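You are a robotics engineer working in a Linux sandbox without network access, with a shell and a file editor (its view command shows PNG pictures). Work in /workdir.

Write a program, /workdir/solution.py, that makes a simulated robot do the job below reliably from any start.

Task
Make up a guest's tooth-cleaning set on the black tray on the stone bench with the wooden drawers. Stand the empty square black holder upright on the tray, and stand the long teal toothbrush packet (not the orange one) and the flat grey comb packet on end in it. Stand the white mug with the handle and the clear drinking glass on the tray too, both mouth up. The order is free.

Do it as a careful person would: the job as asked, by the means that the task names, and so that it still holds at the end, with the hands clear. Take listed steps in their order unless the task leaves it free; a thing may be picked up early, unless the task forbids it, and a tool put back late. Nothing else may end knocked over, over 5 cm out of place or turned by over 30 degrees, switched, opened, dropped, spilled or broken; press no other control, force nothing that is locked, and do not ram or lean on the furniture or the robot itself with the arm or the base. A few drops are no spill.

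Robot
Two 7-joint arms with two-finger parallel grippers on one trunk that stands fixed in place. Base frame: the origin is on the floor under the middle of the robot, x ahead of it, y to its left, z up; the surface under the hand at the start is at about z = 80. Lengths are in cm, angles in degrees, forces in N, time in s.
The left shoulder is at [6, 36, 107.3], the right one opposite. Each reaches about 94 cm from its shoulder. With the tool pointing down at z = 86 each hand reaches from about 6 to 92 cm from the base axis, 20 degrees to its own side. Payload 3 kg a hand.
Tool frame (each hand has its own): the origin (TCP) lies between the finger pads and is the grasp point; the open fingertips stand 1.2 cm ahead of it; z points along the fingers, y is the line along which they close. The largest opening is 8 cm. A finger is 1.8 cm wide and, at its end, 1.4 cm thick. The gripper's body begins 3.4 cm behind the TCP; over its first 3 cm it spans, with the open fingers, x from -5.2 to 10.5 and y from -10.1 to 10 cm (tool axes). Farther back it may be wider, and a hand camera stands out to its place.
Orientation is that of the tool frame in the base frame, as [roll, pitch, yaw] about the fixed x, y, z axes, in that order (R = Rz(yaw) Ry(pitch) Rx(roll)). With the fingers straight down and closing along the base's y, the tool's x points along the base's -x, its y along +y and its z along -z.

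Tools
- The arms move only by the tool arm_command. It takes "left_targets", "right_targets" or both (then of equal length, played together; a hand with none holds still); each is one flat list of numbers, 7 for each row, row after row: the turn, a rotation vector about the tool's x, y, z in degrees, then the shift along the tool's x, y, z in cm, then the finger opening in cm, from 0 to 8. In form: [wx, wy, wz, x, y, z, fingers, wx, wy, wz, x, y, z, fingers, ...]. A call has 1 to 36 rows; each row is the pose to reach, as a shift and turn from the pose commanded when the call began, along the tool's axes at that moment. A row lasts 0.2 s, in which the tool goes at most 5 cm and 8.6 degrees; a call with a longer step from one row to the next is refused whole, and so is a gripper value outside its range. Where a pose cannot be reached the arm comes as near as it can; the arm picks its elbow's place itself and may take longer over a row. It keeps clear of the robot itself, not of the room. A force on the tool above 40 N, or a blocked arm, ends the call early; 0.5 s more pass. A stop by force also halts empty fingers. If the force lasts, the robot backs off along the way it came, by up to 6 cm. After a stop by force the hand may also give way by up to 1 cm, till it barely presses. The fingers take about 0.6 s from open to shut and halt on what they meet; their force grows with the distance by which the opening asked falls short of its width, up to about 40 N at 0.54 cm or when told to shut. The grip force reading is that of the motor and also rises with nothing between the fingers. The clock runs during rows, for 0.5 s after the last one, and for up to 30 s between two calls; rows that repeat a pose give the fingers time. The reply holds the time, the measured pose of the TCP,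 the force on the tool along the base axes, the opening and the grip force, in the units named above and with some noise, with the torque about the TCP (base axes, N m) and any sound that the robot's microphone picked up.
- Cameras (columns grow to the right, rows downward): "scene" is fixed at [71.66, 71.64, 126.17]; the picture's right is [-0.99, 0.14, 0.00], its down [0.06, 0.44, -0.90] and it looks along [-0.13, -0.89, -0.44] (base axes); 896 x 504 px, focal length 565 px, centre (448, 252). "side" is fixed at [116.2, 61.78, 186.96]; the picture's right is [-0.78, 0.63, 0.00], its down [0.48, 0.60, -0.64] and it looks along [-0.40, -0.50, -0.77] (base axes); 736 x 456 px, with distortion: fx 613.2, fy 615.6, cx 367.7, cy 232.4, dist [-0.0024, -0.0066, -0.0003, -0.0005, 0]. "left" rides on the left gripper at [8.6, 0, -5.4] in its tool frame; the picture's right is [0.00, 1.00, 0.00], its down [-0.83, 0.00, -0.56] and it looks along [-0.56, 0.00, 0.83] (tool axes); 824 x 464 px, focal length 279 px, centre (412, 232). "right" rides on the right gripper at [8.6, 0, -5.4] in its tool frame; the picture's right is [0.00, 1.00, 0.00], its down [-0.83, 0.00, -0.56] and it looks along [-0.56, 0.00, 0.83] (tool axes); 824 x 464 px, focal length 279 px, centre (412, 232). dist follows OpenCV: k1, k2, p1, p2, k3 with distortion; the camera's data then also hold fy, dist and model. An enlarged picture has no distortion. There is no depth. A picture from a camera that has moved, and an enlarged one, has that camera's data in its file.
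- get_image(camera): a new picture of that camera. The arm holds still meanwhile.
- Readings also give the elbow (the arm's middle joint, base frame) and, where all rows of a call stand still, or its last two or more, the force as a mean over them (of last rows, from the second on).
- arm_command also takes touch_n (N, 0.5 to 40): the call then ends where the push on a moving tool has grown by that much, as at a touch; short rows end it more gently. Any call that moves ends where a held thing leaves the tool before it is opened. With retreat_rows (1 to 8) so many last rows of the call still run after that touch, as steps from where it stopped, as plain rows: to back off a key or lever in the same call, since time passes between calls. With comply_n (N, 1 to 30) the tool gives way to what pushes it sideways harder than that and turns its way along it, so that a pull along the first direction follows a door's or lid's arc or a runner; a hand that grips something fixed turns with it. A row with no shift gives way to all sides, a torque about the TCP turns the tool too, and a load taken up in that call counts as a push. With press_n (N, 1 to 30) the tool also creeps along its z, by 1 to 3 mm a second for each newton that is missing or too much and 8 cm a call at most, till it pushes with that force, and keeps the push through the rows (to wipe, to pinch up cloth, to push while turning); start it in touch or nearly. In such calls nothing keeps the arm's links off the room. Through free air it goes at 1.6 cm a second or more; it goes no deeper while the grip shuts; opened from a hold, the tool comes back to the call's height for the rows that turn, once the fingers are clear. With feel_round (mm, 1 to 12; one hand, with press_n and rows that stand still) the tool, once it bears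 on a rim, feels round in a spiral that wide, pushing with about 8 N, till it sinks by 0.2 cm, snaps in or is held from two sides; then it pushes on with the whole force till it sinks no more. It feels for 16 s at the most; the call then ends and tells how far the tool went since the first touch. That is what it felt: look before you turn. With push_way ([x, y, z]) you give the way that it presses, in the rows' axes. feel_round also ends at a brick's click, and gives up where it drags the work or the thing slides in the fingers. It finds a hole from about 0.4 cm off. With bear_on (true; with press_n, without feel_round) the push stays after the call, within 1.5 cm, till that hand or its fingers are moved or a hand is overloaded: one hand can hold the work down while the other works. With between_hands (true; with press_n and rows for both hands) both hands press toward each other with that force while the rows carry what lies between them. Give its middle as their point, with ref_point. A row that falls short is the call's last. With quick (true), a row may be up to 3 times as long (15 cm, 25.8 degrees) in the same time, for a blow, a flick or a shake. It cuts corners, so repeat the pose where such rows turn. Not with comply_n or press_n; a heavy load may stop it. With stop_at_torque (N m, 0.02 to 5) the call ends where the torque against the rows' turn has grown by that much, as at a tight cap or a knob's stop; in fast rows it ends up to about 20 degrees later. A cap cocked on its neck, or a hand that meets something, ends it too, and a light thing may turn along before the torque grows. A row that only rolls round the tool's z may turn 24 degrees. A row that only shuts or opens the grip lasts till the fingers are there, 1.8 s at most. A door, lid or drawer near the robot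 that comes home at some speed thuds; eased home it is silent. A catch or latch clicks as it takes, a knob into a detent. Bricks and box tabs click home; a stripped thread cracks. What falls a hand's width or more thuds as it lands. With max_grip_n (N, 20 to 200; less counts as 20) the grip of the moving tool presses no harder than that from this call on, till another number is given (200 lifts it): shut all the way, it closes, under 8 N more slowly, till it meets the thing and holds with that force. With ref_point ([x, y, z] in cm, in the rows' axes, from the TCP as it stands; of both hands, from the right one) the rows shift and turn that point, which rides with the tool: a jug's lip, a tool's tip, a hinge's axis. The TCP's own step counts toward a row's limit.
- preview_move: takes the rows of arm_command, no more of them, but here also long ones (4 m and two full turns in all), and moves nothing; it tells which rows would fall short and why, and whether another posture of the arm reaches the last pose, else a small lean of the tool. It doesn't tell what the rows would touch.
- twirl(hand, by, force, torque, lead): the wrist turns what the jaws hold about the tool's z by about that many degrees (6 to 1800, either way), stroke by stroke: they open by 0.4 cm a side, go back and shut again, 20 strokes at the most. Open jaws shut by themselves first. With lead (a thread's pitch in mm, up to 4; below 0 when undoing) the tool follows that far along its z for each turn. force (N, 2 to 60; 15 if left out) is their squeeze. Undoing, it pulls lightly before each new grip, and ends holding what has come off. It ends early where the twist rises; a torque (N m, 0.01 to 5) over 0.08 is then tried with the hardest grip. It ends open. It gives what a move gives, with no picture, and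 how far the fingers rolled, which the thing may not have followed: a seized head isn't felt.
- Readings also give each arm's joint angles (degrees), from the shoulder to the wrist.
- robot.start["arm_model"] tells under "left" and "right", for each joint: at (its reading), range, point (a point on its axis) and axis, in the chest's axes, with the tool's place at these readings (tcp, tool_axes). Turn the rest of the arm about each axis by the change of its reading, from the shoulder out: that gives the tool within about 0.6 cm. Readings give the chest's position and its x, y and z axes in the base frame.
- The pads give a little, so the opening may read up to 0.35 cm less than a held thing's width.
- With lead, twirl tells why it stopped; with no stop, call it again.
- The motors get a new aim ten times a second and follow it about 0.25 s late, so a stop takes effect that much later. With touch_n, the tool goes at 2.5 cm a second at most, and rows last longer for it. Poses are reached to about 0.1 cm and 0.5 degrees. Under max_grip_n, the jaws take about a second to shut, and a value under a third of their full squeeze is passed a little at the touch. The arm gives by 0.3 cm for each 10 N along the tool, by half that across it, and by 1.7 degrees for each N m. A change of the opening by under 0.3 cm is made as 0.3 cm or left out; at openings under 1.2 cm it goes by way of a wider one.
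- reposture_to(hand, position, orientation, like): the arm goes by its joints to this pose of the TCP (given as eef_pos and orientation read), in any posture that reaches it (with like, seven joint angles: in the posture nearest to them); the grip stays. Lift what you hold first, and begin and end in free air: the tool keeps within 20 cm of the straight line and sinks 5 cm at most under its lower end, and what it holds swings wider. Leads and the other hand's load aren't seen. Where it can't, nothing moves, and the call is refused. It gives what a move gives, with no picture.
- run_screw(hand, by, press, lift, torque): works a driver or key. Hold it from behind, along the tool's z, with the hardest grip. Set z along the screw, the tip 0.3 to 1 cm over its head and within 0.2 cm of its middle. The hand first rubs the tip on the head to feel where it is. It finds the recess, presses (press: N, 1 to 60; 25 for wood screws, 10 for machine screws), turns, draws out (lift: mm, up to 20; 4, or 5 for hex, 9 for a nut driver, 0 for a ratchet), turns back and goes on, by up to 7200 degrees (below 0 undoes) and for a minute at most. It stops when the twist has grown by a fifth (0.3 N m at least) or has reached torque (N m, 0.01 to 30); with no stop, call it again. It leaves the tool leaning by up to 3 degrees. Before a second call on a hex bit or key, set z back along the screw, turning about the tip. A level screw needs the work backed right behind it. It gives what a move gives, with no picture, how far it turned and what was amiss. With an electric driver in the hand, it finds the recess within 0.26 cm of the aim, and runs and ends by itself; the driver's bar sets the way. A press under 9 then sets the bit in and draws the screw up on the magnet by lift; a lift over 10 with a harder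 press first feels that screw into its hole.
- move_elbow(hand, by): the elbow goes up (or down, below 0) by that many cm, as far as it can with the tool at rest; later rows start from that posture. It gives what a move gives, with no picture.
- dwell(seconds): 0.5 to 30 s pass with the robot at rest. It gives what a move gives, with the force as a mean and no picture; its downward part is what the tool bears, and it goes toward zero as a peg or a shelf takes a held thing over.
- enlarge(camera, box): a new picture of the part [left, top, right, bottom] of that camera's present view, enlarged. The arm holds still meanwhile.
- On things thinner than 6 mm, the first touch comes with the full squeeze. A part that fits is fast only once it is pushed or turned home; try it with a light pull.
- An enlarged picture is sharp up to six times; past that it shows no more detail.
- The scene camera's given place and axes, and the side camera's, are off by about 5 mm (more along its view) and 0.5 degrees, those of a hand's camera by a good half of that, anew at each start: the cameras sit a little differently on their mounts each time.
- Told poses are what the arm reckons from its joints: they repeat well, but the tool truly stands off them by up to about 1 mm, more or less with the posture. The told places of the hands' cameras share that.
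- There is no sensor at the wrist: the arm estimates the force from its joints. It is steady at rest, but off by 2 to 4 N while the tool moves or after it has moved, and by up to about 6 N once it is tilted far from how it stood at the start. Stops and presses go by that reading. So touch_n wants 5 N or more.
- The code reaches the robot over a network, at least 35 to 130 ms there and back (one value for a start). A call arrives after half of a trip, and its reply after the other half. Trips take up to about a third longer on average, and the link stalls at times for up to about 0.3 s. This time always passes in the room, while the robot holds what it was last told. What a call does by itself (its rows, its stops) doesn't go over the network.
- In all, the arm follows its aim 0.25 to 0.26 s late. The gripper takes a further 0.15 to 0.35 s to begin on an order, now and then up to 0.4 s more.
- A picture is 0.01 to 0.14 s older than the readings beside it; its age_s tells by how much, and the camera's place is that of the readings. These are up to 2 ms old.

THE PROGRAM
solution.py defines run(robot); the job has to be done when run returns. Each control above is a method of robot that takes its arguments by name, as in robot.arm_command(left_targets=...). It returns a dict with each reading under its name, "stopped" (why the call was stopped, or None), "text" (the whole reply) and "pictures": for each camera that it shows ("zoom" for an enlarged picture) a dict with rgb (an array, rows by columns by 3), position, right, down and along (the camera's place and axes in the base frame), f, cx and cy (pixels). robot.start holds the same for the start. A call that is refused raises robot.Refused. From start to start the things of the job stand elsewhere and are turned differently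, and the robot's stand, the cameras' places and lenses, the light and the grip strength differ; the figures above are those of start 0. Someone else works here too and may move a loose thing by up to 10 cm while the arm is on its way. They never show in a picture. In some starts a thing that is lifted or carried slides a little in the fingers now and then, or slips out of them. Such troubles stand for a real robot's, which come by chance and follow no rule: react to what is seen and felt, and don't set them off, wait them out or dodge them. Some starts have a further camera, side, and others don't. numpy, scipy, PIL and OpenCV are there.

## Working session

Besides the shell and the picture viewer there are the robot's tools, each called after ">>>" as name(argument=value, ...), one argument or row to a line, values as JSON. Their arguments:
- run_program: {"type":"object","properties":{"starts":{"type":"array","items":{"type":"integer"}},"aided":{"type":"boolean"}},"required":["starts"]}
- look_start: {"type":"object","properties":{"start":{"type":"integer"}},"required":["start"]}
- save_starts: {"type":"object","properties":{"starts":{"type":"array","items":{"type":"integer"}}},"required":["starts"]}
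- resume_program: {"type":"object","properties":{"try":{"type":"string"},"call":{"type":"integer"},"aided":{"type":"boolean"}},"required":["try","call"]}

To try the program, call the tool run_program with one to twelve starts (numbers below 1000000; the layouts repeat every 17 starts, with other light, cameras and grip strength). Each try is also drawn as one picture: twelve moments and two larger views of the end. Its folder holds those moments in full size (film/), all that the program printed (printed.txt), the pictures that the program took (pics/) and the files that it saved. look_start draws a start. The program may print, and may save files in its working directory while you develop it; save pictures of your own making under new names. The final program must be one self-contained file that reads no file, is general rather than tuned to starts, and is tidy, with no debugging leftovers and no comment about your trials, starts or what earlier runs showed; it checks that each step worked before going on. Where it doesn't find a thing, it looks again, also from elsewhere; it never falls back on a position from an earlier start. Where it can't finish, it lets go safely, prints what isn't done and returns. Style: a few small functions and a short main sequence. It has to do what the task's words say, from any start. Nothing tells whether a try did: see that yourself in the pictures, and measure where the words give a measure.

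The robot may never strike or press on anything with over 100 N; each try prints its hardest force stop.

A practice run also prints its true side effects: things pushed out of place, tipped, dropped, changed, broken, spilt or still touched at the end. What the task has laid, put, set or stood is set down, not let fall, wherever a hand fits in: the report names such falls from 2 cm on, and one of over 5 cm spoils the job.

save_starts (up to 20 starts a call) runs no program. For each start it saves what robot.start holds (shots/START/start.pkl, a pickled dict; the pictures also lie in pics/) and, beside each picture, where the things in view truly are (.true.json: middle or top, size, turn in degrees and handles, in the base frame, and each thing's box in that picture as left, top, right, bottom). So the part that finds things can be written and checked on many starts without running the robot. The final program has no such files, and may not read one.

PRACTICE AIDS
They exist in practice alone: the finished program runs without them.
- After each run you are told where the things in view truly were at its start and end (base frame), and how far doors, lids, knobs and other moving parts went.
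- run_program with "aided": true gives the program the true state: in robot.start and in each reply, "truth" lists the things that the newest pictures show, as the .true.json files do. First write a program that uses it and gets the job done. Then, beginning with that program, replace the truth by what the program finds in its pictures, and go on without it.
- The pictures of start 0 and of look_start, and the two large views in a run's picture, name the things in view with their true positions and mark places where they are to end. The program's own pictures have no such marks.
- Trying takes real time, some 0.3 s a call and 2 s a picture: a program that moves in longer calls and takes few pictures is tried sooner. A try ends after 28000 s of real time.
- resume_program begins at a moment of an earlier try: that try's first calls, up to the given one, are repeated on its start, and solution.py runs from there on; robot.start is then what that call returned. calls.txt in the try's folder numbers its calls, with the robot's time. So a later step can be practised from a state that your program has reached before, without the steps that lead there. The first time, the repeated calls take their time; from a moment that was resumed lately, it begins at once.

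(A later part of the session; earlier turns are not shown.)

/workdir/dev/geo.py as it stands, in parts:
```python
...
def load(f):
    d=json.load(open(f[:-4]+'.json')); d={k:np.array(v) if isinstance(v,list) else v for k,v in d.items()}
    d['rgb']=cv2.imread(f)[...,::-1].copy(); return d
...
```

```bash
cd /workdir; cat dev/p1_head.py
```

```text
"""Make up a tooth-cleaning set: holder, mug and glass on the tray, two packets on end in the holder.

A hand's pose is (x, y, z, yaw, tilt): fingers down, tilted towards the heading `yaw`.
A thing's place is (x, y, z, yaw, pitch, spin) of its middle, the angles about z, y and z again.
Lengths are in cm and angles in degrees, in the base frame.
"""
from itertools import islice, product

import cv2
import numpy as np
from scipy import ndimage
from scipy.spatial.transform import Rotation

BENCH = 80.0
TRAY_FLOOR = 0.4
SIZE = {  # length, width, height
    'tray': (30.0, 20.0, 1.8), 'holder': (8.4, 7.5, 9.7), 'mug': (7.8, 7.8, 9.5),
    'glass': (7.8, 7.8, 9.2), 'toothbrush': (22.8, 4.7, 1.4), 'comb': (19.0, 3.6, 0.6)}
WALL = {'holder': 0.4, 'mug': 0.5, 'glass': 0.25}
CUPS, VESSELS, PACKETS = ('mug', 'glass'), ('mug', 'glass', 'holder'), ('toothbrush', 'comb')
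HANDLE_REACH = 7.7
SLOTS = np.array([(8.1, -3.2), (0.0, 3.6), (-8.5, -3.6)])  # on the tray; the holder takes the first

SHOULDER = {'left': np.array([6, 36, 107.3]), 'right': np.array([6, -36, 107.3])}
TWIST = {'left': (-190, 100), 'right': (-100, 190)}
PARK = {'left': (45, 52, 114, 0, 0), 'right': (50, -38, 114, 0, 0)}
SAFE_Z = 110.0
CARRY_HEIGHTS = (4.3, 12.0)
PINCH_OPENING = 3.0
END_GRIP, END_TILT = 2.5, 14.0  # how far from its end and how slanted a packet is taken to stand it up
LEAN = 8.0
RNG = np.random.default_rng(0)


# ---------------------------------------------------------------- geometry

def wrap(angle, period=360):
    return (angle + period / 2) % period - period / 2


def heading(yaw):
    return np.stack([np.cos(np.radians(yaw)), np.sin(np.radians(yaw))], -1)


def turned(xy, yaw):
    xy, (c, s) = np.asarray(xy), np.moveaxis(heading(yaw), -1, 0)
    return np.stack([c * xy[..., 0] - s * xy[..., 1], s * xy[..., 0] + c * xy[..., 1]], -1)


def grid(*ranges):
    return np.stack(np.meshgrid(*ranges, indexing='ij'), -1).reshape(-1, len(ranges)).astype(float)


def columns(*values):
    return np.stack(np.broadcast_arrays(*values), -1).astype(float)


def norm(vectors):
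    return np.linalg.norm(vectors, axis=-1)


def axes(pose):
    """Rotation matrices of hand poses or of things' places."""
    pose = np.asarray(pose, float)
    angles = pose[..., 3:] if pose.shape[-1] == 6 else columns(pose[..., 3], 180 - pose[..., 4], 0)
    return Rotation.from_euler('ZYZ', angles.reshape(-1, 3), degrees=True).as_matrix().reshape(*angles.shape, 3)


def to_base(pose, points):
    return np.asarray(points) @ np.swapaxes(axes(pose), -1, -2) + np.asarray(pose)[..., None, :3]


def raised(pose, dz):
    pose = np.array(pose, float)
    pose[..., 2] += dz
    return pose


def carried(pose, start, goal):
    """The hand's pose once the thing that it holds has gone from one place to another."""
    turn = goal[..., 3] - start[3]
    x, y = np.moveaxis(goal[..., :2] + turned(pose[..., :2] - start[:2], turn), -1, 0)
    return columns(x, y, pose[..., 2] + goal[..., 2] - start[2], pose[..., 3] + turn, pose[..., 4])


def sampled(way, count):
    """Points along the legs of one or many ways."""
    share = np.linspace(0, 1, count)[:, None]
    points = way[..., :-1, None, :] * (1 - share) + way[..., 1:, None, :] * share
    return points.reshape(*way.shape[:-2], -1, way.shape[-1])


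def resting(name, x, y, yaw, floor=0.0):
    return columns(x, y, BENCH + floor + SIZE[name][2] / 2, yaw, 0, 0)


def footprint(name):
    """Points round the thing's underside, in its own frame."""
    length, width, height = SIZE[name]
    if name in CUPS:
        xy = length / 2 * heading(np.arange(0, 360, 30))
        xy = np.vstack([xy, [[HANDLE_REACH, 0]]]) if name == 'mug' else xy
    else:
        xy = grid(np.linspace(-length / 2, length / 2, int(length / 4) + 1), [-width / 2, 0, width / 2])
    return columns(*xy.T, -height / 2)


def hand_points(opening=None):
    """Points on the front of the gripper's body and its camera, or with an opening on the fingertips."""
    if opening is not None:
        sides = opening / 2 + np.array([0, 1.4])
        return grid([-0.9, 0.9], np.r_[sides, -sides], [1.2])
    return np.vstack([grid(np.linspace(-5.2, 5.2, 4), np.linspace(-10, 10, 7), [-3.4]),
                      grid([8, 10.5], [-2.5, 2.5], [-3.4])])


def spare_reach(side, poses):
    """How much farther the arm could stretch; negative also where the wrist cannot turn that far."""
    along_tool = axes(poses)[..., 2]
    flange = poses[..., :3] - 20.7 * along_tool - SHOULDER[side]
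    along = (flange * along_tool).sum(-1)
    stretch = np.hypot(along, np.sqrt(norm(flange) ** 2 - along ** 2) - 8.8)
    twist = poses[..., 3] - np.degrees(np.arctan2(flange[..., 1], flange[..., 0]))
    return np.minimum(70.5 - stretch, np.minimum(twist - TWIST[side][0], TWIST[side][1] - twist))


# ---------------------------------------------------------------- one arm

class Hand:
    def __init__(self, robot, side):
        self.robot, self.side, self.opening, self.pose = robot, side, 8.0, np.zeros(5)
        self.home_joints = robot.start[side + '_joint angles']
        self.read(robot.start)

    def read(self, reply):
        self.axes = Rotation.from_euler('xyz', reply[self.side + '_orientation'], degrees=True).as_matrix()
        yaw = np.degrees(np.arctan2(-self.axes[0, 1], self.axes[1, 1]))
        tilt = np.degrees(np.arctan2(-self.axes[2, 0], -self.axes[2, 2]))
        self.pose = np.r_[reply[self.side + '_eef_pos'], self.pose[3] + wrap(yaw - self.pose[3]), tilt]
        self.width, self.stopped = reply[self.side + '_grip_width'], reply['stopped']

    def command(self, rows, **options):
        self.read(self.robot.arm_command(**{self.side + '_targets': np.ravel(rows).tolist()}, **options))

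    def move(self, *way, step=4.0, turn=7.0, **options):
        """Go through the poses in straight lines; true if the hand got to the last one."""
        poses = [self.pose]
        for goal in np.array(way, float):
            change = goal - poses[-1]
            count = int(max(norm(change[:3]) / step, norm(change[3:]) / turn)) + 1
            poses += list(np.linspace(poses[-1], goal, count + 1)[1:])
        poses = np.array(poses[1:])
        while len(poses):
            count = int(np.cumprod(norm(poses[:36, 3:] - self.pose[3:]) < 150).sum())
            now, poses = poses[:count], poses[count:]
            turns = Rotation.from_matrix(self.axes.T @ axes(now)).as_rotvec(degrees=True)
            shifts = (now[:, :3] - self.pose[:3]) @ self.axes
            self.command(np.c_[turns, shifts, np.full(count, self.opening)], **options)
            miss = self.pose - now[-1]
            if self.stopped or norm(miss[:3]) > 0.7 or norm(miss[3:]) > 1.5:
                return False
        return True

    def travel(self, pose):
        """Go up, across and down, drawing the hand in where the arm is too short at that height."""
        pose = np.array(pose, float)
        way = np.array([self.pose, pose])
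        way[:, 2] = np.maximum(way[:, 2], SAFE_Z)
        way = sampled(way, 4)
        inward = SHOULDER[self.side][:2] - way[:, :2]
        way[:, :2] += inward / norm(inward)[:, None] * np.clip(-1.2 * spare_reach(self.side, way), 0, 12)[:, None]
        return self.move(*way, pose)

    def lower(self, pose, step=0.3):
        """Feel the way down to the pose; returns how far above it the hand came to rest."""
        for touch in (6, 8, 8):
            before = self.pose[2]
            self.move(pose, step=step, touch_n=touch)
            if self.pose[2] - pose[2] < 0.6 or before - self.pose[2] < 0.35:
                break
        return self.pose[2] - pose[2]

    def grip(self, opening):
        self.opening = opening
        self.command([0, 0, 0, 0, 0, 0, opening])

    def park(self):
        if norm(self.pose - PARK[self.side]) > 2 and not self.travel(PARK[self.side]):
            self.read(self.robot.reposture_to(hand=self.side, position=list(PARK[self.side][:3]),
                                              orientation=[180, 0, 180], like=self.home_joints))
            self.pose[3] = wrap(self.pose[3])
```

```bash
cd /workdir; cat dev/p3_plan.py; cat dev/p2_truth.py; cat dev/p9_debug.py
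```

```text
# ---------------------------------------------------------------- planning

def wall_grasps(scene, name):
    """Poses that pinch a vessel's wall from above, each with a merit."""
    place, (length, width, height) = scene.places[name], SIZE[name]
    around = {'holder': np.arange(0, 360, 90), 'mug': np.arange(45, 316, 15), 'glass': np.arange(0, 360, 15)}[name]
    around, flip, tilt = grid(around, np.arange(-810, 811, 180), [0, 12, -12, 24, -24, 36, -36]).T
    radius = np.where(around % 180 == 0, length, width) / 2 - WALL[name] / 2
    x, y = (place[:2] + radius[:, None] * heading(place[3] + around)).T
    slant = np.radians(abs(tilt))
    depth = np.minimum(1.4, 3.4 / np.cos(slant) - 4.3 * np.tan(slant) - 0.4)
    poses = columns(x, y, place[2] + height / 2 - depth, place[3] + around + flip, tilt)
    return poses, -abs(tilt) / 10


def edge_grasps(place, name, offsets, tilt):
    """Poses that take a flat packet by its long edges, low or, beside a thinner thing, high up."""
    height = SIZE[name][2]
    offset, flip, lift = grid(offsets, np.arange(-720, 721, 180), [0.05, 0.8] if height > 1 else [0.05]).T
    x, y = (place[:2] + offset[:, None] * heading(place[3] + flip)).T
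    tip = 1.2 * np.cos(np.radians(tilt)) + 0.9 * np.sin(np.radians(tilt))
    poses = columns(x, y, place[2] - height / 2 + lift + tip, place[3] + flip, tilt)
    return poses, -abs(offset) / 8 - lift


def opening_for(name):
    return SIZE[name][1] + 1.6 if name in PACKETS else PINCH_OPENING


def pose_merit(scene, name, side, poses):
    """Room and reach that the open hand has at these poses; minus infinity where they are too little."""
    body = scene.gap(to_base(poses, hand_points()), name)
    tips = scene.gap(to_base(poses, hand_points(opening_for(name))), name)
    reach = np.minimum(spare_reach(side, poses), spare_reach(side, raised(poses, 9)))
    merit = np.minimum(body, 3) / 2 + np.minimum(tips, 1.2) * 2 + np.minimum(reach, 3) / 3 - abs(poses[..., 3]) / 200
    return np.where((body > 0.6) & (tips > 0.2) & (reach > 0), merit, -np.inf)


def best_first(options, merits, count):
    order = np.argsort(-merits)[:count]
    return options[order[np.isfinite(merits[order])]], merits[order[np.isfinite(merits[order])]]


def find_route(scene, name, side, grasp, start, goal, height):
    """The shortest clear way, as places of the thing, at that height over the bench; or None."""
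    count = 300
    ends = np.array([start, goal])
    ends[:, 2] = BENCH + height + SIZE[name][2] / 2
    share = np.sort(RNG.uniform(size=(count, 2, 1)), axis=1)
    detour = RNG.normal(size=(count, 2, 6)) * np.linspace(0, 1, count)[:, None, None] * (12, 12, 0, 30, 0, 0)
    ways = np.tile(ends[[0, 0, 1, 1]], (count, 1, 1))
    ways[:, 1:3] = ends[0] + share * (ends[1] - ends[0]) + detour
    places = sampled(ways, 12)
    poses = carried(grasp, start, places)
    room = scene.gap(np.concatenate([to_base(places, footprint(name)), to_base(poses, hand_points())], -2), name)
    from_ends = norm((places[..., None, :4] - ends[:, :4]) * (1, 1, 0, 0.1))
    wanted = np.minimum(2.0, (room[0, [0, -1]] - 0.3 + 0.15 * from_ends).min(-1))
    over_bench = places[..., 0] >= min(scene.front + 6, *ends[:, 0]) - 0.01
    clear = ((room >= wanted) & over_bench & (spare_reach(side, poses) > -0.5)).all(1)
    lengths = norm(np.diff(ways[..., :4], axis=1) * (1, 1, 0, 0.1)).sum(1)
    return ways[clear][lengths[clear].argmin()] if clear.any() else None


def plan_carry(scene, name, side, goals, goal_merits, height):
    """A grasp, a goal and the way between them for that hand; or None."""
    start = scene.places[name]
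    span = SIZE[name][0] / 2 - 2
    grasps, merits = wall_grasps(scene, name) if name in VESSELS else edge_grasps(start, name, np.linspace(-span, span, 13), 0)
    grasps, merits = best_first(grasps, merits + pose_merit(scene, name, side, grasps), 80)
    if not len(grasps) or not len(goals):
        return None
    period = 360 if name == 'mug' else 180
    goals = np.concatenate([goals + (0, 0, 0, turn, 0, 0) for turn in np.arange(-720, 721, period)])
    merit = np.resize(goal_merits, len(goals)) - abs(goals[:, 3] - start[3]) / 90
    goals, merit = best_first(goals, merit, 120)
    merit = merit + merits[:, None] + pose_merit(scene, name, side, carried(grasps[:, None], start, goals))
    pairs, _ = best_first(grid(range(len(grasps)), range(len(goals))).astype(int), merit.ravel(), 30)
    for i, j in pairs[::6]:
        way = find_route(scene, name, side, grasps[i], start, goals[j], height)
        if way is not None:
            return grasps[i], way, goals[j]
    return None


def tip_poses(tip, targets):
    """Hand poses that bring a held packet's tip (tool frame) to targets (x, y, z, yaw, tilt)."""
    poses = np.array(targets, float)
    poses[..., :3] -= axes(poses) @ tip
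    return poses


def insertion(scene, name, yaw, upright):
    """Targets for the tip: over the holder, inside it, and on its floor, leaning on the rim.

    The first packet leans away from the hand and the second towards it, so they do not meet.
    """
    holder = scene.places['holder']
    inside = SIZE['holder'][int(abs(wrap(yaw - holder[3], 180)) > 45)] / 2 - WALL['holder']
    side = 1 if set(PACKETS) & scene.standing - {name} else -1
    offset = side * (inside - SIZE[name][2] / 2 - 9.3 * np.tan(np.radians(LEAN)))
    x, y = holder[:2] + offset * heading(yaw)
    floor = holder[2] - SIZE['holder'][2] / 2 + WALL['holder']
    return np.array([(x, y, floor + 11.5, yaw, upright), (x, y, floor + 2.5, yaw, upright),
                     (x, y, floor + 0.8, yaw, upright - side * LEAN), (x, y, floor, yaw, upright - side * LEAN)])


def arm_gap(scene, poses, skip):
    """Room round the gripper's body and the wrist behind it."""
    wrist = poses[..., :3] - 20.7 * axes(poses)[..., 2]
    inward = SHOULDER['right'] - wrist
    wrist = raised(wrist + 7 * inward / norm(inward)[..., None], -11)
    under_wrist = wrist[..., None, :] + grid([-5, 0, 5], [-5, 0, 5], [0])
    return scene.gap(np.concatenate([to_base(poses, hand_points()), under_wrist], -2), skip)


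def insertion_merit(scene, name, yaw):
    tip = (SIZE[name][0] - END_GRIP) * np.array([-np.cos(np.radians(END_TILT)), 0, np.sin(np.radians(END_TILT))])
    poses = tip_poses(tip, insertion(scene, name, yaw, END_TILT - 90))
    reach, room = spare_reach('right', poses).min(), arm_gap(scene, poses, name).min()
    across = abs(wrap(yaw - scene.places['holder'][3], 180)) > 45
    return min(reach, 4) / 2 + min(room, 3) + across - abs(yaw - 120) / 30 if reach > -0.5 and room > 0 else -np.inf


def insertion_yaw(scene):
    """From which side of the holder the right hand comes with the packets."""
    yaws = 120 + wrap(scene.places['holder'][3] - 120, 90) + np.array([0, -90, 90])
    return max(yaws, key=lambda yaw: insertion_merit(scene, 'toothbrush', yaw))


def plan_standing(scene, name, place):
    """A grasp at the packet's end, its tip in the tool frame and the way to stand it up; or None."""
    length = SIZE[name][0]
    grasps, merits = edge_grasps(place, name, [END_GRIP - length / 2], END_TILT)
    yaw = insertion_yaw(scene)
    merits = merits + pose_merit(scene, name, 'right', grasps) - abs(grasps[:, 3] - yaw) / 60
    over = insertion(scene, name, yaw, END_TILT - 90)[0]
    spots = columns(*(over[:2] + turned(grid([18, 23, 28], [-16, -8, 0, 8]), yaw)).T, BENCH + 3, *over[3:])
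    for grasp in best_first(grasps, merits, 3)[0]:
        end = np.r_[place[:2] + length / 2 * heading(grasp[3]), place[2]]
        tip = (end - grasp[:3]) @ axes(grasp)
        lifted = np.r_[end[:2], end[2] + 3, grasp[3:]]
        ways = sampled(np.stack([np.broadcast_to(lifted, spots.shape), spots], 1), 12)
        poses = tip_poses(tip, ways)
        packet = to_base(poses, np.linspace(0, 1, 5)[:, None] * tip) - (0, 0, 1)
        room = np.minimum(scene.gap(packet, name) - 2, arm_gap(scene, poses, name))
        beyond = tip_poses(tip, np.c_[spots[:, :2], np.tile(over[2:], (len(spots), 1))])
        reach = np.minimum(spare_reach('right', poses).min(1), spare_reach('right', beyond))
        bare = scene.bare_room(spots[:, None, :3], name)
        merit = np.minimum(bare, 12) + np.minimum(room.min(1), 2) - norm(spots[:, :2] - end[:2]) / 20
        good, _ = best_first(poses, np.where((room.min(1) > 0.3) & (reach > 0) & (bare > 3), merit, -np.inf), 1)
        if len(good):
            return grasp, tip, good[0]
    return None


def relay_spots(scene, name):
    """Bare places on the bench from which the right hand can do the rest, with their merits."""
    start = scene.places[name]
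    yaws = np.arange(0, 180, 30) if name in PACKETS else [start[3]]
    spots = resting(name, *grid(np.arange(6, 30, 2) + scene.front, np.arange(-30, 24, 2), yaws).T)
    room = scene.bare_room(to_base(spots, footprint(name)), name)
    far = np.maximum(norm(spots[:, :2] - SHOULDER['right'][:2]) - 70, 0)
    merits = np.minimum(room, 7) / 2 - far / 4 - norm(spots[:, :2] - start[:2]) / 40
    spots, merits = best_first(spots, np.where((room > 2.5) & (norm(spots[:, :2] - start[:2]) > 3), merits, -np.inf), 150)
    if name in PACKETS:
        usable = list(islice((i for i, spot in enumerate(spots) if plan_standing(scene, name, spot)), 10))
        return spots[usable], merits[usable]
    return spots[:30], merits[:30]


def choose_slots(scene):
    """Zigzag places on the tray (in its frame): the holder nearest to the packets, no cup over the edge."""
    tray = scene.places['tray']

    def merit(slots):
        xy = tray[:2] + turned(slots, tray[3])
        return xy[0, 1] - 0.5 * xy[0, 0] - 3 * max(0, scene.front + 3 - xy[:, 0].min())

    slots = max((SLOTS * mirror for mirror in product((1, -1), repeat=2)), key=merit)
    nearer, farther = sorted(CUPS, key=lambda cup: norm(scene.places[cup][:2] - tray[:2]))
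    return {nearer: slots[2], farther: slots[1], 'holder': slots[0]}


def slot_goals(scene, name):
    """The vessel's slot with every turn that keeps it inside the tray and off the others' slots."""
    tray = scene.places['tray']
    yaws = np.arange(0, 360, 10)
    goals = resting(name, *(tray[:2] + turned(scene.slots[name], tray[3])), yaws, TRAY_FLOOR)
    rim = turned(to_base(goals, footprint(name))[..., :2] - tray[:2], -tray[3])
    inside = (np.array(SIZE['tray'][:2]) / 2 - 1 - abs(rim)).min((1, 2))
    others = np.array([slot for other, slot in scene.slots.items() if other != name])
    apart = norm(rim[:, :, None] - others).min((1, 2)) - 4.5
    merits = np.minimum(inside, 1.2) * 3 + np.minimum(apart, 2)
    if name == 'holder':
        merits -= abs(wrap(yaws - 30, 180)) / 40 + abs(wrap(yaws - 30, 90)) / 20
    return best_first(goals, np.where((inside > 0.3) & (apart > 0.5), merits, -np.inf), len(goals))


# ---------------------------------------------------------------- the steps

def take(scene, hand, name, grasp):
    """Come down on the thing, watching that it stays where it was, and shut the fingers on it."""
    planned = scene.places[name]
    hand.opening = opening_for(name)
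    if not hand.travel(raised(grasp, 9 if name in VESSELS else 12)) or not scene.confirm(hand, name):
        return False
    if not hand.move(raised(carried(grasp, planned, scene.places[name]), 4.5)) or not scene.confirm(hand, name):
        return False
    if hand.lower(carried(grasp, planned, scene.places[name]), step=0.4) > 0.5:
        return False
    hand.grip(0)
    thickness = WALL[name] if name in VESSELS else SIZE[name][1]
    return hand.width > 0.1 and abs(hand.width - thickness) < 0.6


def let_go(hand, name):
    hand.grip(opening_for(name) - 0.4 if name in VESSELS else opening_for(name))
    hand.move(raised(hand.pose, 4), step=1.5)


def carry(scene, hand, name, grasp, way, goal):
    """Pick the thing up, carry it low along the way and set it down at the goal."""
    planned = scene.places[name]
    if take(scene, hand, name, grasp):
        grasp, start = hand.pose, scene.places[name]
        way[0, [0, 1, 3]] = start[[0, 1, 3]]
        poses = carried(grasp, start, way)
        if hand.move(poses[0], step=1.0) and hand.move(*poses[1:], step=2.0, turn=5):
            scene.glance(hand, name)
            hand.lower(raised(carried(grasp, start, goal), -0.2))
            scene.places[name] = goal
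        elif hand.width > 0.1:
            hand.lower(np.r_[hand.pose[:2], grasp[2], hand.pose[3:]])
    let_go(hand, name)


def stand_packet(scene, hand, name, grasp, tip, way):
    """Take the packet by one end, swing it upright and lower it into the holder."""
    if not take(scene, hand, name, grasp):
        return let_go(hand, name)
    grasp = hand.pose
    held = hand.move(raised(grasp, 3), step=1.0) and hand.move(*way[1:], step=3.0)
    if held:
        scene.glance(hand, name)
        targets = insertion(scene, name, insertion_yaw(scene), END_TILT - 90)
        over, inside, leaning, down = tip_poses(tip, targets)
        held = hand.move(np.r_[hand.pose[:2], over[2:]], over, step=3.0)
    if held:
        scene.glance(hand, name)
        hand.lower(inside, step=0.5)
        hand.move(leaning, down, step=0.25, turn=1.5, touch_n=6)
        scene.glance(hand, name)
    hand.grip(opening_for(name))
    hand.move(hand.pose - np.r_[6 * hand.axes[:, 2], 0, 0], step=1.5)
    scene.glance(hand, name)


def next_move(scene, hands, names):
    """The step to take next, as a function and its arguments: finish a thing, or bring it nearer."""
    for height, name in product(CARRY_HEIGHTS, names):
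        if name in PACKETS:
            plan = plan_standing(scene, name, scene.places[name])
        else:
            plan = plan_carry(scene, name, 'right', *slot_goals(scene, name), height)
        if plan:
            return stand_packet if name in PACKETS else carry, hands['right'], name, plan
        spots = relay_spots(scene, name)
        for side in ('left', 'right'):
            plan = plan_carry(scene, name, side, *spots, height)
            if plan:
                return carry, hands[side], name, plan
    return None


def run(robot):
    hands = {side: Hand(robot, side) for side in SHOULDER}
    scene = Scene(hands)
    scene.survey()
    scene.slots = choose_slots(scene)
    for _ in range(16):
        left = scene.left_to_do()
        move = left and next_move(scene, hands, [name for name in left if name in VESSELS] or left)
        if not move:
            break
        step, hand, name, plan = move
        hands['left' if hand.side == 'right' else 'right'].park()
        step(scene, hand, name, *plan)
        scene.survey()
    for hand in hands.values():
        hand.park()
    print('Not done: ' + ', '.join(scene.left_to_do()) if scene.left_to_do() else 'The set is made up.')
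import pickle, json
NAMES = {'amenity holder': 'holder', 'amenity tray': 'tray', 'toothbrush packet': 'toothbrush', 'comb packet': 'comb', 'tooth mug': 'mug', 'tumbler': 'glass'}
STATIONS = [(58, 10, 113, 0, -5), (60, -16, 113, 0, -5), (60, -42, 113, 0, -5)]
LOG = open('log.txt', 'w')
def log(*a): print(*a, file=LOG, flush=True)
class Scene:
    def __init__(self, hands):
        self.hands, self.places, self.standing, self.raw, self.shots = hands, {}, set(), {}, []
        self.robot = hands['left'].robot
        self.note(self.robot.start)
        self.front = 58 if self.places['toothbrush'][0] > 71 else 53
        self.yoff = self.places['toothbrush'][1]
    def note(self, reply):
        seen = set()
        for t in reply.get('truth', []):
            n = NAMES.get(t['name'])
            if n and 'centre' in t:
                if n == 'toothbrush' and t['centre'][0] > 92: continue
                c, yaw = np.array(t['centre']), t['yaw']
                if n == 'mug': c[:2] -= 1.9 * heading(yaw)
                if n in ('tray', 'toothbrush', 'comb'): yaw += 90
                if n in self.places: yaw = self.places[n][3] + wrap(yaw - self.places[n][3], 360 if n in CUPS else 180)
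                if n in self.places and norm(self.places[n][:2] - c[:2]) > 1.5: log('  changed', n, self.places[n][:4].round(1), c.round(1), yaw, t['tilt'])
                self.places[n] = np.r_[c, yaw, 0, 0]; self.raw[n] = t; seen.add(n)
        return seen
    def shot(self, hand, tag):
        r = self.robot.get_image(camera=hand.side)
        seen = self.note(r) | self.note(self.robot.get_image(camera='scene'))
        pic = dict(r['pictures'][hand.side]); pic['rgb'] = cv2.imencode('.png', pic['rgb'])[1]
        self.shots.append(dict(pic=pic, tag=tag, side=hand.side, pose=hand.pose, width=hand.width, seen=seen, places=dict(self.places), raw=dict(self.raw)))
        return seen
    def survey(self):
        self.hands['left'].park()
        hand = self.hands['right']; hand.opening = 8
        for s in STATIONS:
            if not hand.travel(s): log('  survey short', hand.pose.round(1))
            self.shot(hand, 'survey')
        self.standing = {n for n in PACKETS if 30 < self.raw[n]['tilt'] < 150 and norm(self.places[n][:2] - self.places['holder'][:2]) < 5}
        log('survey', {n: (t['centre'], t['yaw'], t['tilt']) for n, t in self.raw.items()})
        pickle.dump(self.shots, open('shots.pkl', 'wb'))
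    def confirm(self, hand, name):
        before = self.places[name]
        seen = self.shot(hand, 'confirm ' + name)
        return name in seen and norm(before[:2] - self.places[name][:2]) < 1.2
    def glance(self, hand, name):
        seen = self.shot(hand, 'glance ' + name)
        t = self.raw[name]
        log('   glance', name, name in seen, t['centre'], t['tilt'], 'rel', ((np.array(t['centre']) - hand.pose[:3]) @ hand.axes).round(2), hand.width)
    def left_to_do(self):
        tray = self.places['tray']
        return [n for n, s in self.slots.items() if norm(tray[:2] + turned(s, tray[3]) - self.places[n][:2]) > 1.3] + [n for n in PACKETS if n not in self.standing]
    def distances(self, points, skip):
        for name, place in self.places.items():
            if name == skip: continue
            length, width, height = SIZE[name]
            local = turned(points[..., :2] - place[:2], -place[3])
            if name in self.standing:
                yield norm(local) - 4, BENCH + length + 1
            elif name in CUPS:
                yield norm(local) - length / 2, place[2] + height / 2
                if name == 'mug':
                    yield norm(np.maximum(abs(local - (5.6, 0)) - (1.4, 0), 0)) - 0.7, place[2] + height / 2 - 0.5
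            else:
                out = abs(local) - (length / 2, width / 2)
                yield norm(np.maximum(out, 0)) + np.minimum(out.max(-1), 0), place[2] + height / 2
    def clutter(self, points):
        return np.maximum(self.front + 31 - points[..., 0], np.minimum(self.yoff - 47 - points[..., 1], self.front + 42 - points[..., 0]))
    def gap(self, points, skip):
        c = self.clutter(points)
        gaps = [np.maximum(d, 2 * (points[..., 2] - top)) for d, top in self.distances(points, skip)]
        return np.min(gaps + [np.maximum(c, 2 * (points[..., 2] - 89)), np.minimum(self.front + 45 - points[..., 0], points[..., 1] - (self.yoff - 96))], axis=0).min(-1)
    def bare_room(self, points, skip):
        return np.min([d for d, top in self.distances(points, skip)] + [self.clutter(points), points[..., 0] - self.front], axis=0).min(-1)


_move, _next, _cmd, _take = Hand.move, next_move, Hand.command, take
def _m(self, *way, **k):
    ok = _move(self, *way, **k)
    if not ok: log('   move failed', self.side, self.pose.round(2), np.array(way[-1]).round(1), str(self.stopped)[:90], self.info)
    return ok
def _c(self, rows, **k):
    r = self.robot.arm_command(**{self.side + '_targets': np.ravel(rows).tolist()}, **k)
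    self.time = r['time_s']
    self.info = [l[:150] for l in r['text'].split('\n') if not l.startswith(('left_', 'right_', 'chest')) and 'joints allow' not in l and 'stopped in' not in l]
    self.read(r)
def next_move(scene, hands, names):
    import time; t = time.time()
    m = _next(scene, hands, names)
    if m: log('STEP', m[0].__name__, m[1].side, m[2], 'grasp', m[3][0].round(1), 'goal', m[3][2].round(1).reshape(-1, m[3][2].shape[-1])[-1][:5], 'z', m[3][1].ravel()[2].round(1), f'{time.time()-t:.1f}s')
    else: log('NO PLAN', names)
    return m
def take(scene, hand, name, grasp):
    ok = _take(scene, hand, name, grasp)
    log('   take', ok, hand.width, hand.time)
    return ok
Hand.move, Hand.command = _m, _c
```

```bash
cd /workdir; head -30 runs/005_start17/calls.txt | cut -c1-200; python3 -c "
import pickle
s=pickle.load(open('runs/005_start17/shots.pkl','rb'))
for x in s[:8]: print(x['tag'],x['seen'],x['pose'].round(1))
"
```

```text
1 3.6 s arm_command
2 7.2 s arm_command
3 7.3 s get_image
4 7.4 s get_image
5 10.2 s arm_command
6 10.3 s get_image
7 10.5 s get_image
8 13.3 s arm_command
9 13.4 s get_image
10 13.6 s get_image
11 17.6 s arm_command
12 17.7 s get_image
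13 17.9 s get_image
14 18.9 s arm_command
15 20.1 s arm_command
16 23.5 s arm_command
17 23.6 s get_image
18 23.8 s get_image
19 26.6 s arm_command
20 26.7 s get_image
21 26.8 s get_image
22 29.7 s arm_command
23 29.8 s get_image
24 29.9 s get_image
25 33.7 s arm_command
26 33.9 s get_image
27 34.0 s get_image
28 35.3 s arm_command
29 36.6 s arm_command
30 39.8 s arm_command
survey {'holder', 'glass', 'mug', 'comb', 'toothbrush'} [ 5.800e+01  9.900e+00  1.129e+02 -1.000e-01 -4.900e+00]
survey {'holder', 'glass', 'mug', 'comb', 'toothbrush'} [ 6.01e+01 -1.59e+01  1.13e+02 -1.00e-01 -4.90e+00]
survey {'tray', 'holder', 'glass', 'mug', 'comb', 'toothbrush'} [ 6.01e+01 -4.20e+01  1.13e+02  1.00e-01 -5.40e+00]
confirm mug set() [ 78.6 -16.4  97.2   0.    0.1]
survey {'holder', 'glass', 'mug', 'comb', 'toothbrush'} [ 58.   10.1 113.   -0.2  -4.9]
survey {'holder', 'glass', 'mug', 'comb', 'toothbrush'} [ 6.010e+01 -1.600e+01  1.129e+02  1.000e-01 -4.900e+00]
survey {'tray', 'holder', 'glass', 'mug', 'comb', 'toothbrush'} [ 6.00e+01 -4.20e+01  1.13e+02  1.00e-01 -4.90e+00]
confirm mug set() [ 78.6 -16.6  96.9  -0.2  -0.4]
```

```bash
cd /workdir; sed -i "s/return name in seen and norm(before/return norm(before/" dev/p2_truth.py; cat > dev/mk_truth.sh <<'E'
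cd /workdir; cat dev/p1_head.py dev/p2_truth.py dev/p3_plan.py dev/p9_debug.py > solution.py
E
sh dev/mk_truth.sh
```

```text
(no output)
```

>>> run_program(
  starts=[17,19,29],
  aided=true,
)

```text
start 17: the program ran to its end; ended at 258 s after 176 calls; force stops 0; side effects: none; picture: runs/006_start17/film.png
truly, at the start (base frame, cm): amenity holder middle [81.0, 8.0, 84.8], turned -180.0 degrees; amenity tray top [76.3, -47.1, 80.3], turned -41.0 degrees; toothbrush packet middle [73.0, 24.0, 80.7], turned -90.0 degrees; spare amenity holder top [81.0, 8.0, 80.4], turned -180.0 degrees; comb packet middle [70.0, 16.0, 80.3], turned -90.0 degrees; tooth mug middle [80.4, -12.4, 84.7], turned 15.0 degrees; tumbler middle [62.8, -2.3, 84.6], turned 54.0 degrees; amenity tray middle [76.3, -47.1, 80.9], turned -41.0 degrees
truly, at the end (base frame, cm): amenity holder middle [79.3, -38.9, 85.2], turned 140.0 degrees; amenity tray top [76.3, -47.1, 80.3], turned -41.0 degrees; toothbrush packet middle [82.1, -41.1, 92.1], turned -130.0 degrees; spare amenity holder top [79.3, -38.9, 80.8], turned 140.0 degrees; comb packet middle [76.7, -36.4, 90.2], turned 50.0 degrees; tooth mug middle [69.4, -49.7, 85.1], turned 52.0 degrees; tumbler middle [79.2, -49.2, 85.0], turned 61.0 degrees; amenity tray middle [76.3, -47.1, 80.9], turned -41.0 degrees
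truly, parts that move: comb drawer slides from 0 (shut) to 380 (open) mm: 0 at the start, 0 to 0 on the way, 0 at the end; cup drawer slides from 0 (shut) to 380 (open) mm: 0 at the start, 0 to 0 on the way, 0 at the end; spare soap pump slides from 0 (shut) to 13 (open) mm: -0 at the start, -0 to -0 on the way, -0 at the end; dental kit drawer slides from 0 (shut) to 380 (open) mm: 0 at the start, 0 to 0 on the way, 0 at the end; tissue drawer slides from 0 (shut) to 380 (open) mm: 0 at the start, 0 to 0 on the way, 0 at the end
The set is made up.

start 19: the program ran to its end; ended at 304 s after 218 calls; force stops 0; side effects: none; picture: runs/006_start19/film.png
truly, at the start (base frame, cm): amenity holder middle [76.0, 3.0, 84.8], turned 180.0 degrees; amenity tray top [64.7, -28.7, 80.3], turned 84.0 degrees; toothbrush packet middle [68.0, 19.0, 80.7], turned -90.0 degrees; spare amenity holder top [76.0, 3.0, 80.4], turned 180.0 degrees; comb packet middle [65.0, 13.5, 80.3], turned 89.0 degrees; tooth mug middle [74.2, -9.0, 84.7], turned 180.0 degrees; tumbler middle [61.6, 0.4, 84.6], turned 72.0 degrees; amenity tray middle [64.7, -28.7, 80.9], turned 84.0 degrees; blue-banded cup's bag middle [89.0, -23.1, 84.8]; blue-banded cup middle [89.0, -23.0, 84.2], turned 30.0 degrees
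truly, at the end (base frame, cm): amenity holder middle [57.0, -24.6, 85.2], turned -170.0 degrees; amenity tray top [64.7, -28.7, 80.3], turned 84.0 degrees; toothbrush packet middle [57.1, -27.6, 90.6], turned 10.0 degrees; spare amenity holder top [57.0, -24.6, 80.8], turned -170.0 degrees; comb packet middle [57.1, -24.4, 89.8], turned 10.0 degrees; tooth mug middle [71.9, -25.9, 85.1], turned 177.0 degrees; tumbler middle [64.3, -32.4, 85.0], turned 70.0 degrees; amenity tray middle [64.7, -28.7, 80.9], turned 84.0 degrees
truly, parts that move: cup drawer slides from 0 (shut) to 380 (open) mm: 0 at the start, 0 to 0 on the way, 0 at the end; spare soap pump slides from 0 (shut) to 13 (open) mm: -0 at the start, -0 to -0 on the way, -0 at the end; comb drawer slides from 0 (shut) to 380 (open) mm: 0 at the start, 0 to 0 on the way, 0 at the end; dental kit drawer slides from 0 (shut) to 380 (open) mm: 0 at the start, 0 to 0 on the way, 0 at the end; tissue drawer slides from 0 (shut) to 380 (open) mm: 0 at the start, 0 to 0 on the way, 0 at the end
The set is made up.

start 29: the program ran to its end; ended at 274 s after 195 calls; force stops 1, the hardest at 40 N; side effects: none; picture: runs/006_start29/film.png
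truly, at the start (base frame, cm): amenity holder middle [76.0, 13.0, 84.8], turned 180.0 degrees; amenity tray top [66.3, -33.4, 80.3], turned -103.0 degrees; toothbrush packet middle [64.5, 26.7, 80.7], turned -91.0 degrees; spare amenity holder top [76.0, 13.0, 80.4], turned 180.0 degrees; comb packet middle [65.0, 21.0, 80.3], turned -90.0 degrees; tooth mug middle [74.2, 1.0, 84.7], turned 180.0 degrees; tumbler middle [70.9, -11.8, 84.6], turned -1.0 degrees; amenity tray middle [66.3, -33.4, 80.9], turned -103.0 degrees; shower cap packet middle [88.0, 35.5, 80.5]; blue-banded cup's bag middle [89.0, -13.1, 84.8]; spare soap pump middle [103.5, 14.1, 98.4], slid to -0.0 (shut 0.0, open 1.3); toothbrush packet middle [94.0, 22.0, 80.7], turned -88.0 degrees; blue-banded cup middle [89.0, -13.0, 84.2], turned 30.0 degrees; green-banded cup's bag middle [90.0, -1.0, 84.8]; green-banded cup middle [90.0, -1.0, 84.2], turned 100.0 degrees; pump collar middle [104.0, 14.0, 88.5], turned -85.0 degrees
truly, at the end (base frame, cm): amenity holder middle [59.1, -27.8, 85.2], turned 180.0 degrees; amenity tray top [66.3, -33.4, 80.3], turned -103.0 degrees; toothbrush packet middle [59.1, -31.9, 91.0], turned 0.0 degrees; spare amenity holder top [59.1, -27.8, 80.8], turned 180.0 degrees; comb packet middle [59.2, -25.7, 88.6], turned 0.0 degrees; tooth mug middle [63.6, -37.0, 85.1], turned 178.0 degrees; tumbler middle [75.4, -32.1, 85.0], turned 0.0 degrees; amenity tray middle [66.3, -33.4, 80.9], turned -103.0 degrees
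truly, parts that move: spare soap pump slides from 0 (shut) to 13 (open) mm: -0 at the start, -0 to -0 on the way, -0 at the end; comb drawer slides from 0 (shut) to 380 (open) mm: 0 at the start, 0 to 0 on the way, 0 at the end; cup drawer slides from 0 (shut) to 380 (open) mm: 0 at the start, 0 to 0 on the way, 0 at the end; dental kit drawer slides from 0 (shut) to 380 (open) mm: 0 at the start, 0 to 0 on the way, 0 at the end; tissue drawer slides from 0 (shut) to 380 (open) mm: 0 at the start, 0 to 0 on the way, 0 at the end
The set is made up.
```

```bash
cd /workdir; for s in 17 19 29; do echo == $s; grep -v '^survey' runs/006_start$s/log.txt | cut -c1-260; grep '^survey' runs/006_start$s/log.txt | tail -1; done
```

```text
== 17
STEP carry right mug grasp [ 78.6 -16.5  88.    0.    0. ] goal [ 68.  -51.2  85.2  50.    0. ] z 89.0 0.4s
   take True 0.57 22.7
  changed mug [ 78.6 -12.9  84.7  15. ] [ 68.1 -51.2  89.1] 52.0 2
   glance mug True [69.3, -49.7, 89.1] 2 rel [-1.79  4.14  3.44] 0.55
   move failed right [ 70.23 -54.04  88.67  34.9    0.4 ] [ 70.1 -54.1  88.5  34.7   0.4] stopped in row 14 (right hand): the force on the tool changed by as much as was asked; the ['time_s: 33.2']
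STEP carry right glass grasp [63.2  1.5 87.8 -6.   0. ] goal [ 79.  -49.5  85.   60.    0. ] z 88.9 0.6s
   take True 0.49 58.1
  changed glass [62.8 -2.3 84.6 54. ] [ 79.1 -49.2  88.9] 61.0 3
   glance glass True [79.1, -49.2, 88.9] 3 rel [ 0.01 -3.55  3.27] 0.46
   move failed right [ 79.1  -45.82  88.4    0.1   -0.1 ] [ 79.1 -45.8  88.    0.2  -0. ] stopped in row 14 (right hand): the force on the tool changed by as much as was asked; the ['time_s: 69.7']
STEP carry right holder grasp [81.   4.4 88.2  0.  24. ] goal [  79.2  -38.9   85.2 -220.     0. ] z 89.1 0.3s
   take True 0.29 93.8
  changed holder [  81.     8.    84.8 -180. ] [ 79.2 -38.8  89.3] -220.0 0
   glance holder True [79.2, -38.8, 89.3] 0 rel [1.27 3.59 3.11] 0.29
   move failed right [ 76.89 -41.61  88.65 -40.4   23.9 ] [ 76.8 -41.6  88.5 -40.2  23.8] stopped in row 14 (right hand): the force on the tool changed by as much as was asked; the ['time_s: 104.9']
STEP carry left toothbrush grasp [73.  24.  81.2  0.   0. ] goal [ 68.   -6.   80.7 -90.    0. ] z 85.0 0.6s
   take True 4.6 131.9
   glance toothbrush False [73.0, 24.0, 80.7] 0 rel [29.99  5.12  4.88] 4.6
STEP stand_packet right toothbrush grasp [ 68.  -15.   81.4  90.   14. ] goal [ 72.8 -12.5 103.3 140.  -76. ] z 5.6 0.0s
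   take True 4.6 171.8
   glance toothbrush False [68.0, -6.1, 80.7] 0 rel [-23.8   -1.86  -2.14] 4.6
  changed toothbrush [ 68.   -6.1  80.7 -90. ] [ 80.7 -40.  103.5] -40.0 90
   glance toothbrush True [80.7, -40.1, 103.6] 90 rel [-8.5  -0.02  2.9 ] 4.6
  changed toothbrush [ 80.7 -40.1 103.6 -40. ] [ 81.9 -41.   92.1] -40.0 82
   glance toothbrush True [81.9, -41.0, 92.1] 82 rel [-8.57 -0.03  2.85] 4.6
   glance toothbrush True [82.1, -41.1, 92.1] 80 rel [-8.26 -0.05  9.01] 6.3
STEP stand_packet right comb grasp [63.  16.  81.4  0.  14. ] goal [ 68.1 -19.1  99.5 140.  -76. ] z 5.1 0.0s
   take True 3.48 217.9
  changed comb [70.  16.  80.3  0. ] [ 69.  -19.7  92.6] -40.0 90
   glance comb True [69.0, -19.7, 92.6] 90 rel [-6.47 -0.05  2.77] 3.48
  changed comb [ 69.  -19.7  92.6 -40. ] [ 77.7 -37.5 101.8] -40.0 90
   glance comb True [77.7, -37.5, 101.8] 90 rel [-6.52  0.    2.82] 3.48
   glance comb True [76.7, -36.6, 90.2] 99 rel [-6.51 -0.08  2.8 ] 3.48
   glance comb True [76.7, -36.4, 90.2] 100 rel [-6.5  -0.34  8.69] 5.17
survey {'holder': ([79.3, -38.9, 85.2], 140.0, 0), 'toothbrush': ([82.1, -41.1, 92.1], -130.0, 80), 'comb': ([76.7, -36.4, 90.2], 50.0, 100), 'mug': ([69.4, -49.7, 85.1], 52.0, 0), 'glass': ([79.2, -49.2, 85.0], 61.0, 0), 'tray': ([76.3, -47.1, 80.9], -41.0, 0)}
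== 19
STEP carry right mug grasp [ 76.1 -12.6  88.    0.    0. ] goal [ 73.5 -26.   85.2 180.    0. ] z 89.0 0.5s
   take False 0.0 22.7
  changed mug [ 76.1  -9.   84.7 180. ] [70.2 -5.7 84.7] 180.0 0
STEP carry right mug grasp [70.2 -9.4 88.   0.   0. ] goal [ 73.5 -26.   85.2 180.    0. ] z 89.0 0.4s
   take True 0.49 44.8
   glance mug False [68.3, -5.7, 84.7] 0 rel [ 5.09 23.93  7.73] 0.47
   move failed right [ 73.61 -29.6   88.56   0.3   -0.1 ] [ 73.6 -29.6  88.4   0.2  -0.1] stopped in row 14 (right hand): the force on the tool changed by as much as was asked; the ['time_s: 53.2']
STEP carry right glass grasp [ 60.4  -3.2  87.8 -18.    0. ] goal [ 64.3 -32.3  85.   70.    0. ] z 88.9 1.2s
   take True 0.51 77.9
  changed glass [61.6  0.4 84.6 72. ] [ 64.3 -32.5  88.8] 70.0 3
   glance glass True [64.3, -32.5, 88.8] 3 rel [-0.    3.47  3.39] 0.49
   move failed right [ 63.15 -35.6   88.53 -19.5    0.1 ] [ 63.1 -35.7  88.2 -19.9   0.1] stopped in row 14 (right hand): the force on the tool changed by as much as was asked; the ['time_s: 87.8']
STEP carry right holder grasp [76.  -0.5 88.2  0.   0. ] goal [ 57.  -24.7  85.2 190.    0. ] z 89.1 0.4s
   take True 0.29 111.2
  changed holder [ 76.    3.   84.8 180. ] [ 56.8 -24.6  89.3] 190.0 0
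   glance holder True [56.8, -24.6, 89.3] 0 rel [0.13 3.59 3.47] 0.29
STEP carry left toothbrush grasp [68. 19. 82.  0.  0.] goal [69.  -6.  80.7  0.   0. ] z 85.0 0.6s
   take True 4.6 147.0
   glance toothbrush False [68.0, 19.0, 80.7] 0 rel [ 0.96 25.01  5.51] 4.6
   move failed left [69.07 -5.98 81.84  0.2   0.2 ] [69.  -6.  81.6  0.2  0.2] stopped in row 16 (left hand): the force on the tool changed by as much as was asked; the  ['time_s: 156.6']
STEP stand_packet right toothbrush grasp [60.1 -6.  81.4  0.  14. ] goal [ 61.9  -6.2 103.3 100.  -76. ] z 5.6 0.0s
   take True 4.64 185.7
  changed toothbrush [69.  -6.  80.7  0. ] [61.9 -6.9 94.4] -80.0 90
   glance toothbrush True [61.9, -6.9, 94.4] 90 rel [-8.48  0.12  2.83] 4.64
  changed toothbrush [ 61.9  -6.9  94.4 -80. ] [ 57.  -26.  103.6] -80.0 90
   glance toothbrush True [57.0, -26.0, 103.6] 90 rel [-8.38  0.01  2.76] 4.64
  changed toothbrush [ 57.  -26.  103.6 -80. ] [ 57.4 -27.6  92.1] -80.0 82
   glance toothbrush True [57.4, -27.6, 92.1] 82 rel [-8.51  0.1   2.83] 4.64
   glance toothbrush True [57.3, -27.5, 90.4] 57 rel [-9.99  0.16  9.34] 6.33
STEP carry left comb grasp [65.  13.5 81.2 -1.   0. ] goal [ 67.   -2.   80.3 120.    0. ] z 84.6 0.5s
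   take True 3.5 230.3
  changed comb [ 65.   13.5  80.3 179. ] [67.1 -2.  84.5] 121.0 0
   glance comb True [67.1, -1.9, 84.5] 0 rel [0.06 0.09 0.91] 3.5
STEP stand_packet right comb grasp [ 70.6  -8.1  81.4 120.   14. ] goal [ 61.3  -2.7  99.5 100.  -76. ] z 5.1 0.0s
   take True 3.5 268.1
  changed comb [ 67.1  -2.   80.3 120. ] [61.4 -3.7 92.4] 100.0 90
   glance comb True [61.4, -3.7, 92.4] 89 rel [-6.67  0.03  2.63] 3.5
  changed comb [ 61.4  -3.7  92.4 100. ] [ 56.8 -22.8 101.6] 100.0 89
   glance comb True [56.8, -22.7, 101.6] 89 rel [-6.64 -0.07  2.72] 3.5
   move failed right [ 56.13 -19.45  97.12  99.79 -84.2 ] [ 56.1 -19.5  96.9 100.  -84. ] stopped in row 17 (right hand): the force on the tool changed by as much as was asked; the ['time_s: 286.4']
   glance comb True [56.5, -21.5, 90.2] 98 rel [-6.67 -0.    2.77] 3.5
  changed comb [ 56.5 -21.5  90.2 100. ] [ 57.1 -24.4  89.8] 100.0 70
   glance comb True [57.1, -24.4, 89.8] 70 rel [-6.74 -0.16 11.73] 5.19
survey {'holder': ([57.0, -24.6, 85.2], -170.0, 0), 'toothbrush': ([57.1, -27.6, 90.6], 10.0, 59), 'comb': ([57.1, -24.4, 89.8], 10.0, 70), 'mug': ([71.9, -25.9, 85.1], 177.0, 0), 'glass': ([64.3, -32.4, 85.0], 70.0, 0), 'tray': ([64.7, -28.7, 80.9], 84.0, 0)}
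== 29
STEP carry right glass grasp [ 70.8 -15.6  87.8  -1.    0. ] goal [ 75.4 -31.8  85.    0.    0. ] z 88.9 0.6s
   take True 0.34 22.5
  changed glass [ 70.9 -11.8  84.6  -1. ] [ 75.4 -32.1  88.4] 0.0 4
   glance glass True [75.4, -32.1, 88.5] 4 rel [0.   3.45 3.83] 0.32
   move failed right [ 75.46 -35.48  88.99   0.2   -0.1 ] [ 75.4 -35.5  88.2   0.1  -0. ] stopped in row 14 (right hand): the force on the tool changed by as much as was asked; the ['time_s: 30.6']
   move failed right [ 75.42 -35.47  89.     0.3   -0.  ] [ 75.4 -35.5  88.2   0.1  -0. ] stopped in row 3 (right hand): the force on the tool changed by as much as was asked; the  ['time_s: 31.9']
STEP carry right mug grasp [ 74.3  -2.2  88.  -30.    0. ] goal [ 65.5 -36.9  85.2 180.    0. ] z 89.0 0.4s
   take True 0.48 55.9
  changed mug [ 76.1   1.   84.7 180. ] [ 65.7 -37.   89.1] 178.0 1
   glance mug True [63.8, -36.9, 89.1] 1 rel [1.57 2.71 3.32] 0.46
STEP carry right holder grasp [76.   9.4 88.2  0.  24. ] goal [ 59.1 -28.5  85.2 180.    0. ] z 89.1 0.3s
   take True 0.28 90.5
  changed holder [ 76.   13.   84.8 180. ] [ 59.2 -28.6  89.4] 180.0 0
   glance holder True [59.2, -28.5, 89.4] 0 rel [1.36 3.66 3.04] 0.28
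STEP stand_packet right toothbrush grasp [55.6 26.9 82.2 -1.  14. ] goal [ 59.1 -10.4 103.3  90.  -76. ] z 6.3 0.0s
   take True 4.56 126.0
  changed toothbrush [64.5 26.7 80.7 -1. ] [ 59.2 -13.6  94.6] -90.0 101
   glance toothbrush True [59.2, -13.6, 94.6] 101 rel [-7.63  0.04  5.26] 4.56
  changed toothbrush [ 59.2 -13.6  94.6 -90. ] [ 59.2 -31.6 103.9] -90.0 101
   glance toothbrush True [59.2, -31.6, 103.9] 101 rel [-7.61  0.    5.2 ] 4.56
   move failed right [ 59.08 -31.2  101.44  90.29 -67.9 ] [ 59.1 -31.2 101.1  90.  -68. ] stopped in row 18 (right hand): the force on the tool changed by as much as was asked; the ['time_s: 145.1']
   glance toothbrush True [59.1, -33.0, 91.8] 92 rel [-8.25  0.    5.29] 4.56
   glance toothbrush True [59.1, -31.9, 91.0] 113 rel [-9.340e+00 -1.000e-02  1.059e+01] 6.28
STEP carry left comb grasp [65.  21.  81.2  0.   0. ] goal [67.  -2.  80.3 60.   0. ] z 84.6 0.5s
   take False 4.4 171.6
STEP carry left comb grasp [65.  21.  81.2  0.   0. ] goal [67.  -2.  80.3 60.   0. ] z 84.6 0.5s
   move failed left [64.94 20.98 81.25  0.   -0.  ] [65.  21.  81.3  0.   0. ] stopped in row 12 (left hand): the force on the tool changed by as much as was asked; the  ['time_s: 199.8', 'stops so far: 1, the hardest at 40 N']
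   take True 3.48 201.5
   glance comb False [65.0, 21.0, 80.3] 0 rel [-18.83  13.33   5.28] 3.48
   move failed left [67.01 -1.95 81.42 59.8  -0.1 ] [67.  -1.9 81.1 59.9  0. ] stopped in row 16 (left hand): the force on the tool changed by as much as was asked; the  ['time_s: 210.5', 'stops so far: 1, the hardest at 40 N']
STEP stand_packet right comb grasp [63.5 -8.  81.4 60.  14. ] goal [ 59.1  -1.9  99.5  90.  -76. ] z 5.1 0.0s
   take True 3.48 238.7
  changed comb [67.  -1.9 80.3 60. ] [59.2 -3.5 92.6] 90.0 93
   glance comb True [59.2, -3.5, 92.6] 93 rel [-6.42 -0.04  3.19] 3.48
  changed comb [59.2 -3.5 92.6 90. ] [ 59.1 -26.4 101.7] 90.0 92
   glance comb True [59.1, -26.4, 101.7] 93 rel [-6.48 -0.02  3.18] 3.48
   glance comb True [59.2, -25.1, 90.3] 100 rel [-6.41 -0.01  3.14] 3.48
   glance comb True [59.2, -25.7, 88.6] 125 rel [-7.99 -0.07  9.87] 5.18
survey {'holder': ([59.1, -27.8, 85.2], 180.0, 0), 'toothbrush': ([59.1, -31.9, 91.0], 0.0, 113), 'comb': ([59.2, -25.7, 88.6], 0.0, 125), 'mug': ([63.6, -37.0, 85.1], 178.0, 0), 'glass': ([75.4, -32.1, 85.0], 0.0, 0), 'tray': ([66.3, -33.4, 80.9], -103.0, 0)}
```

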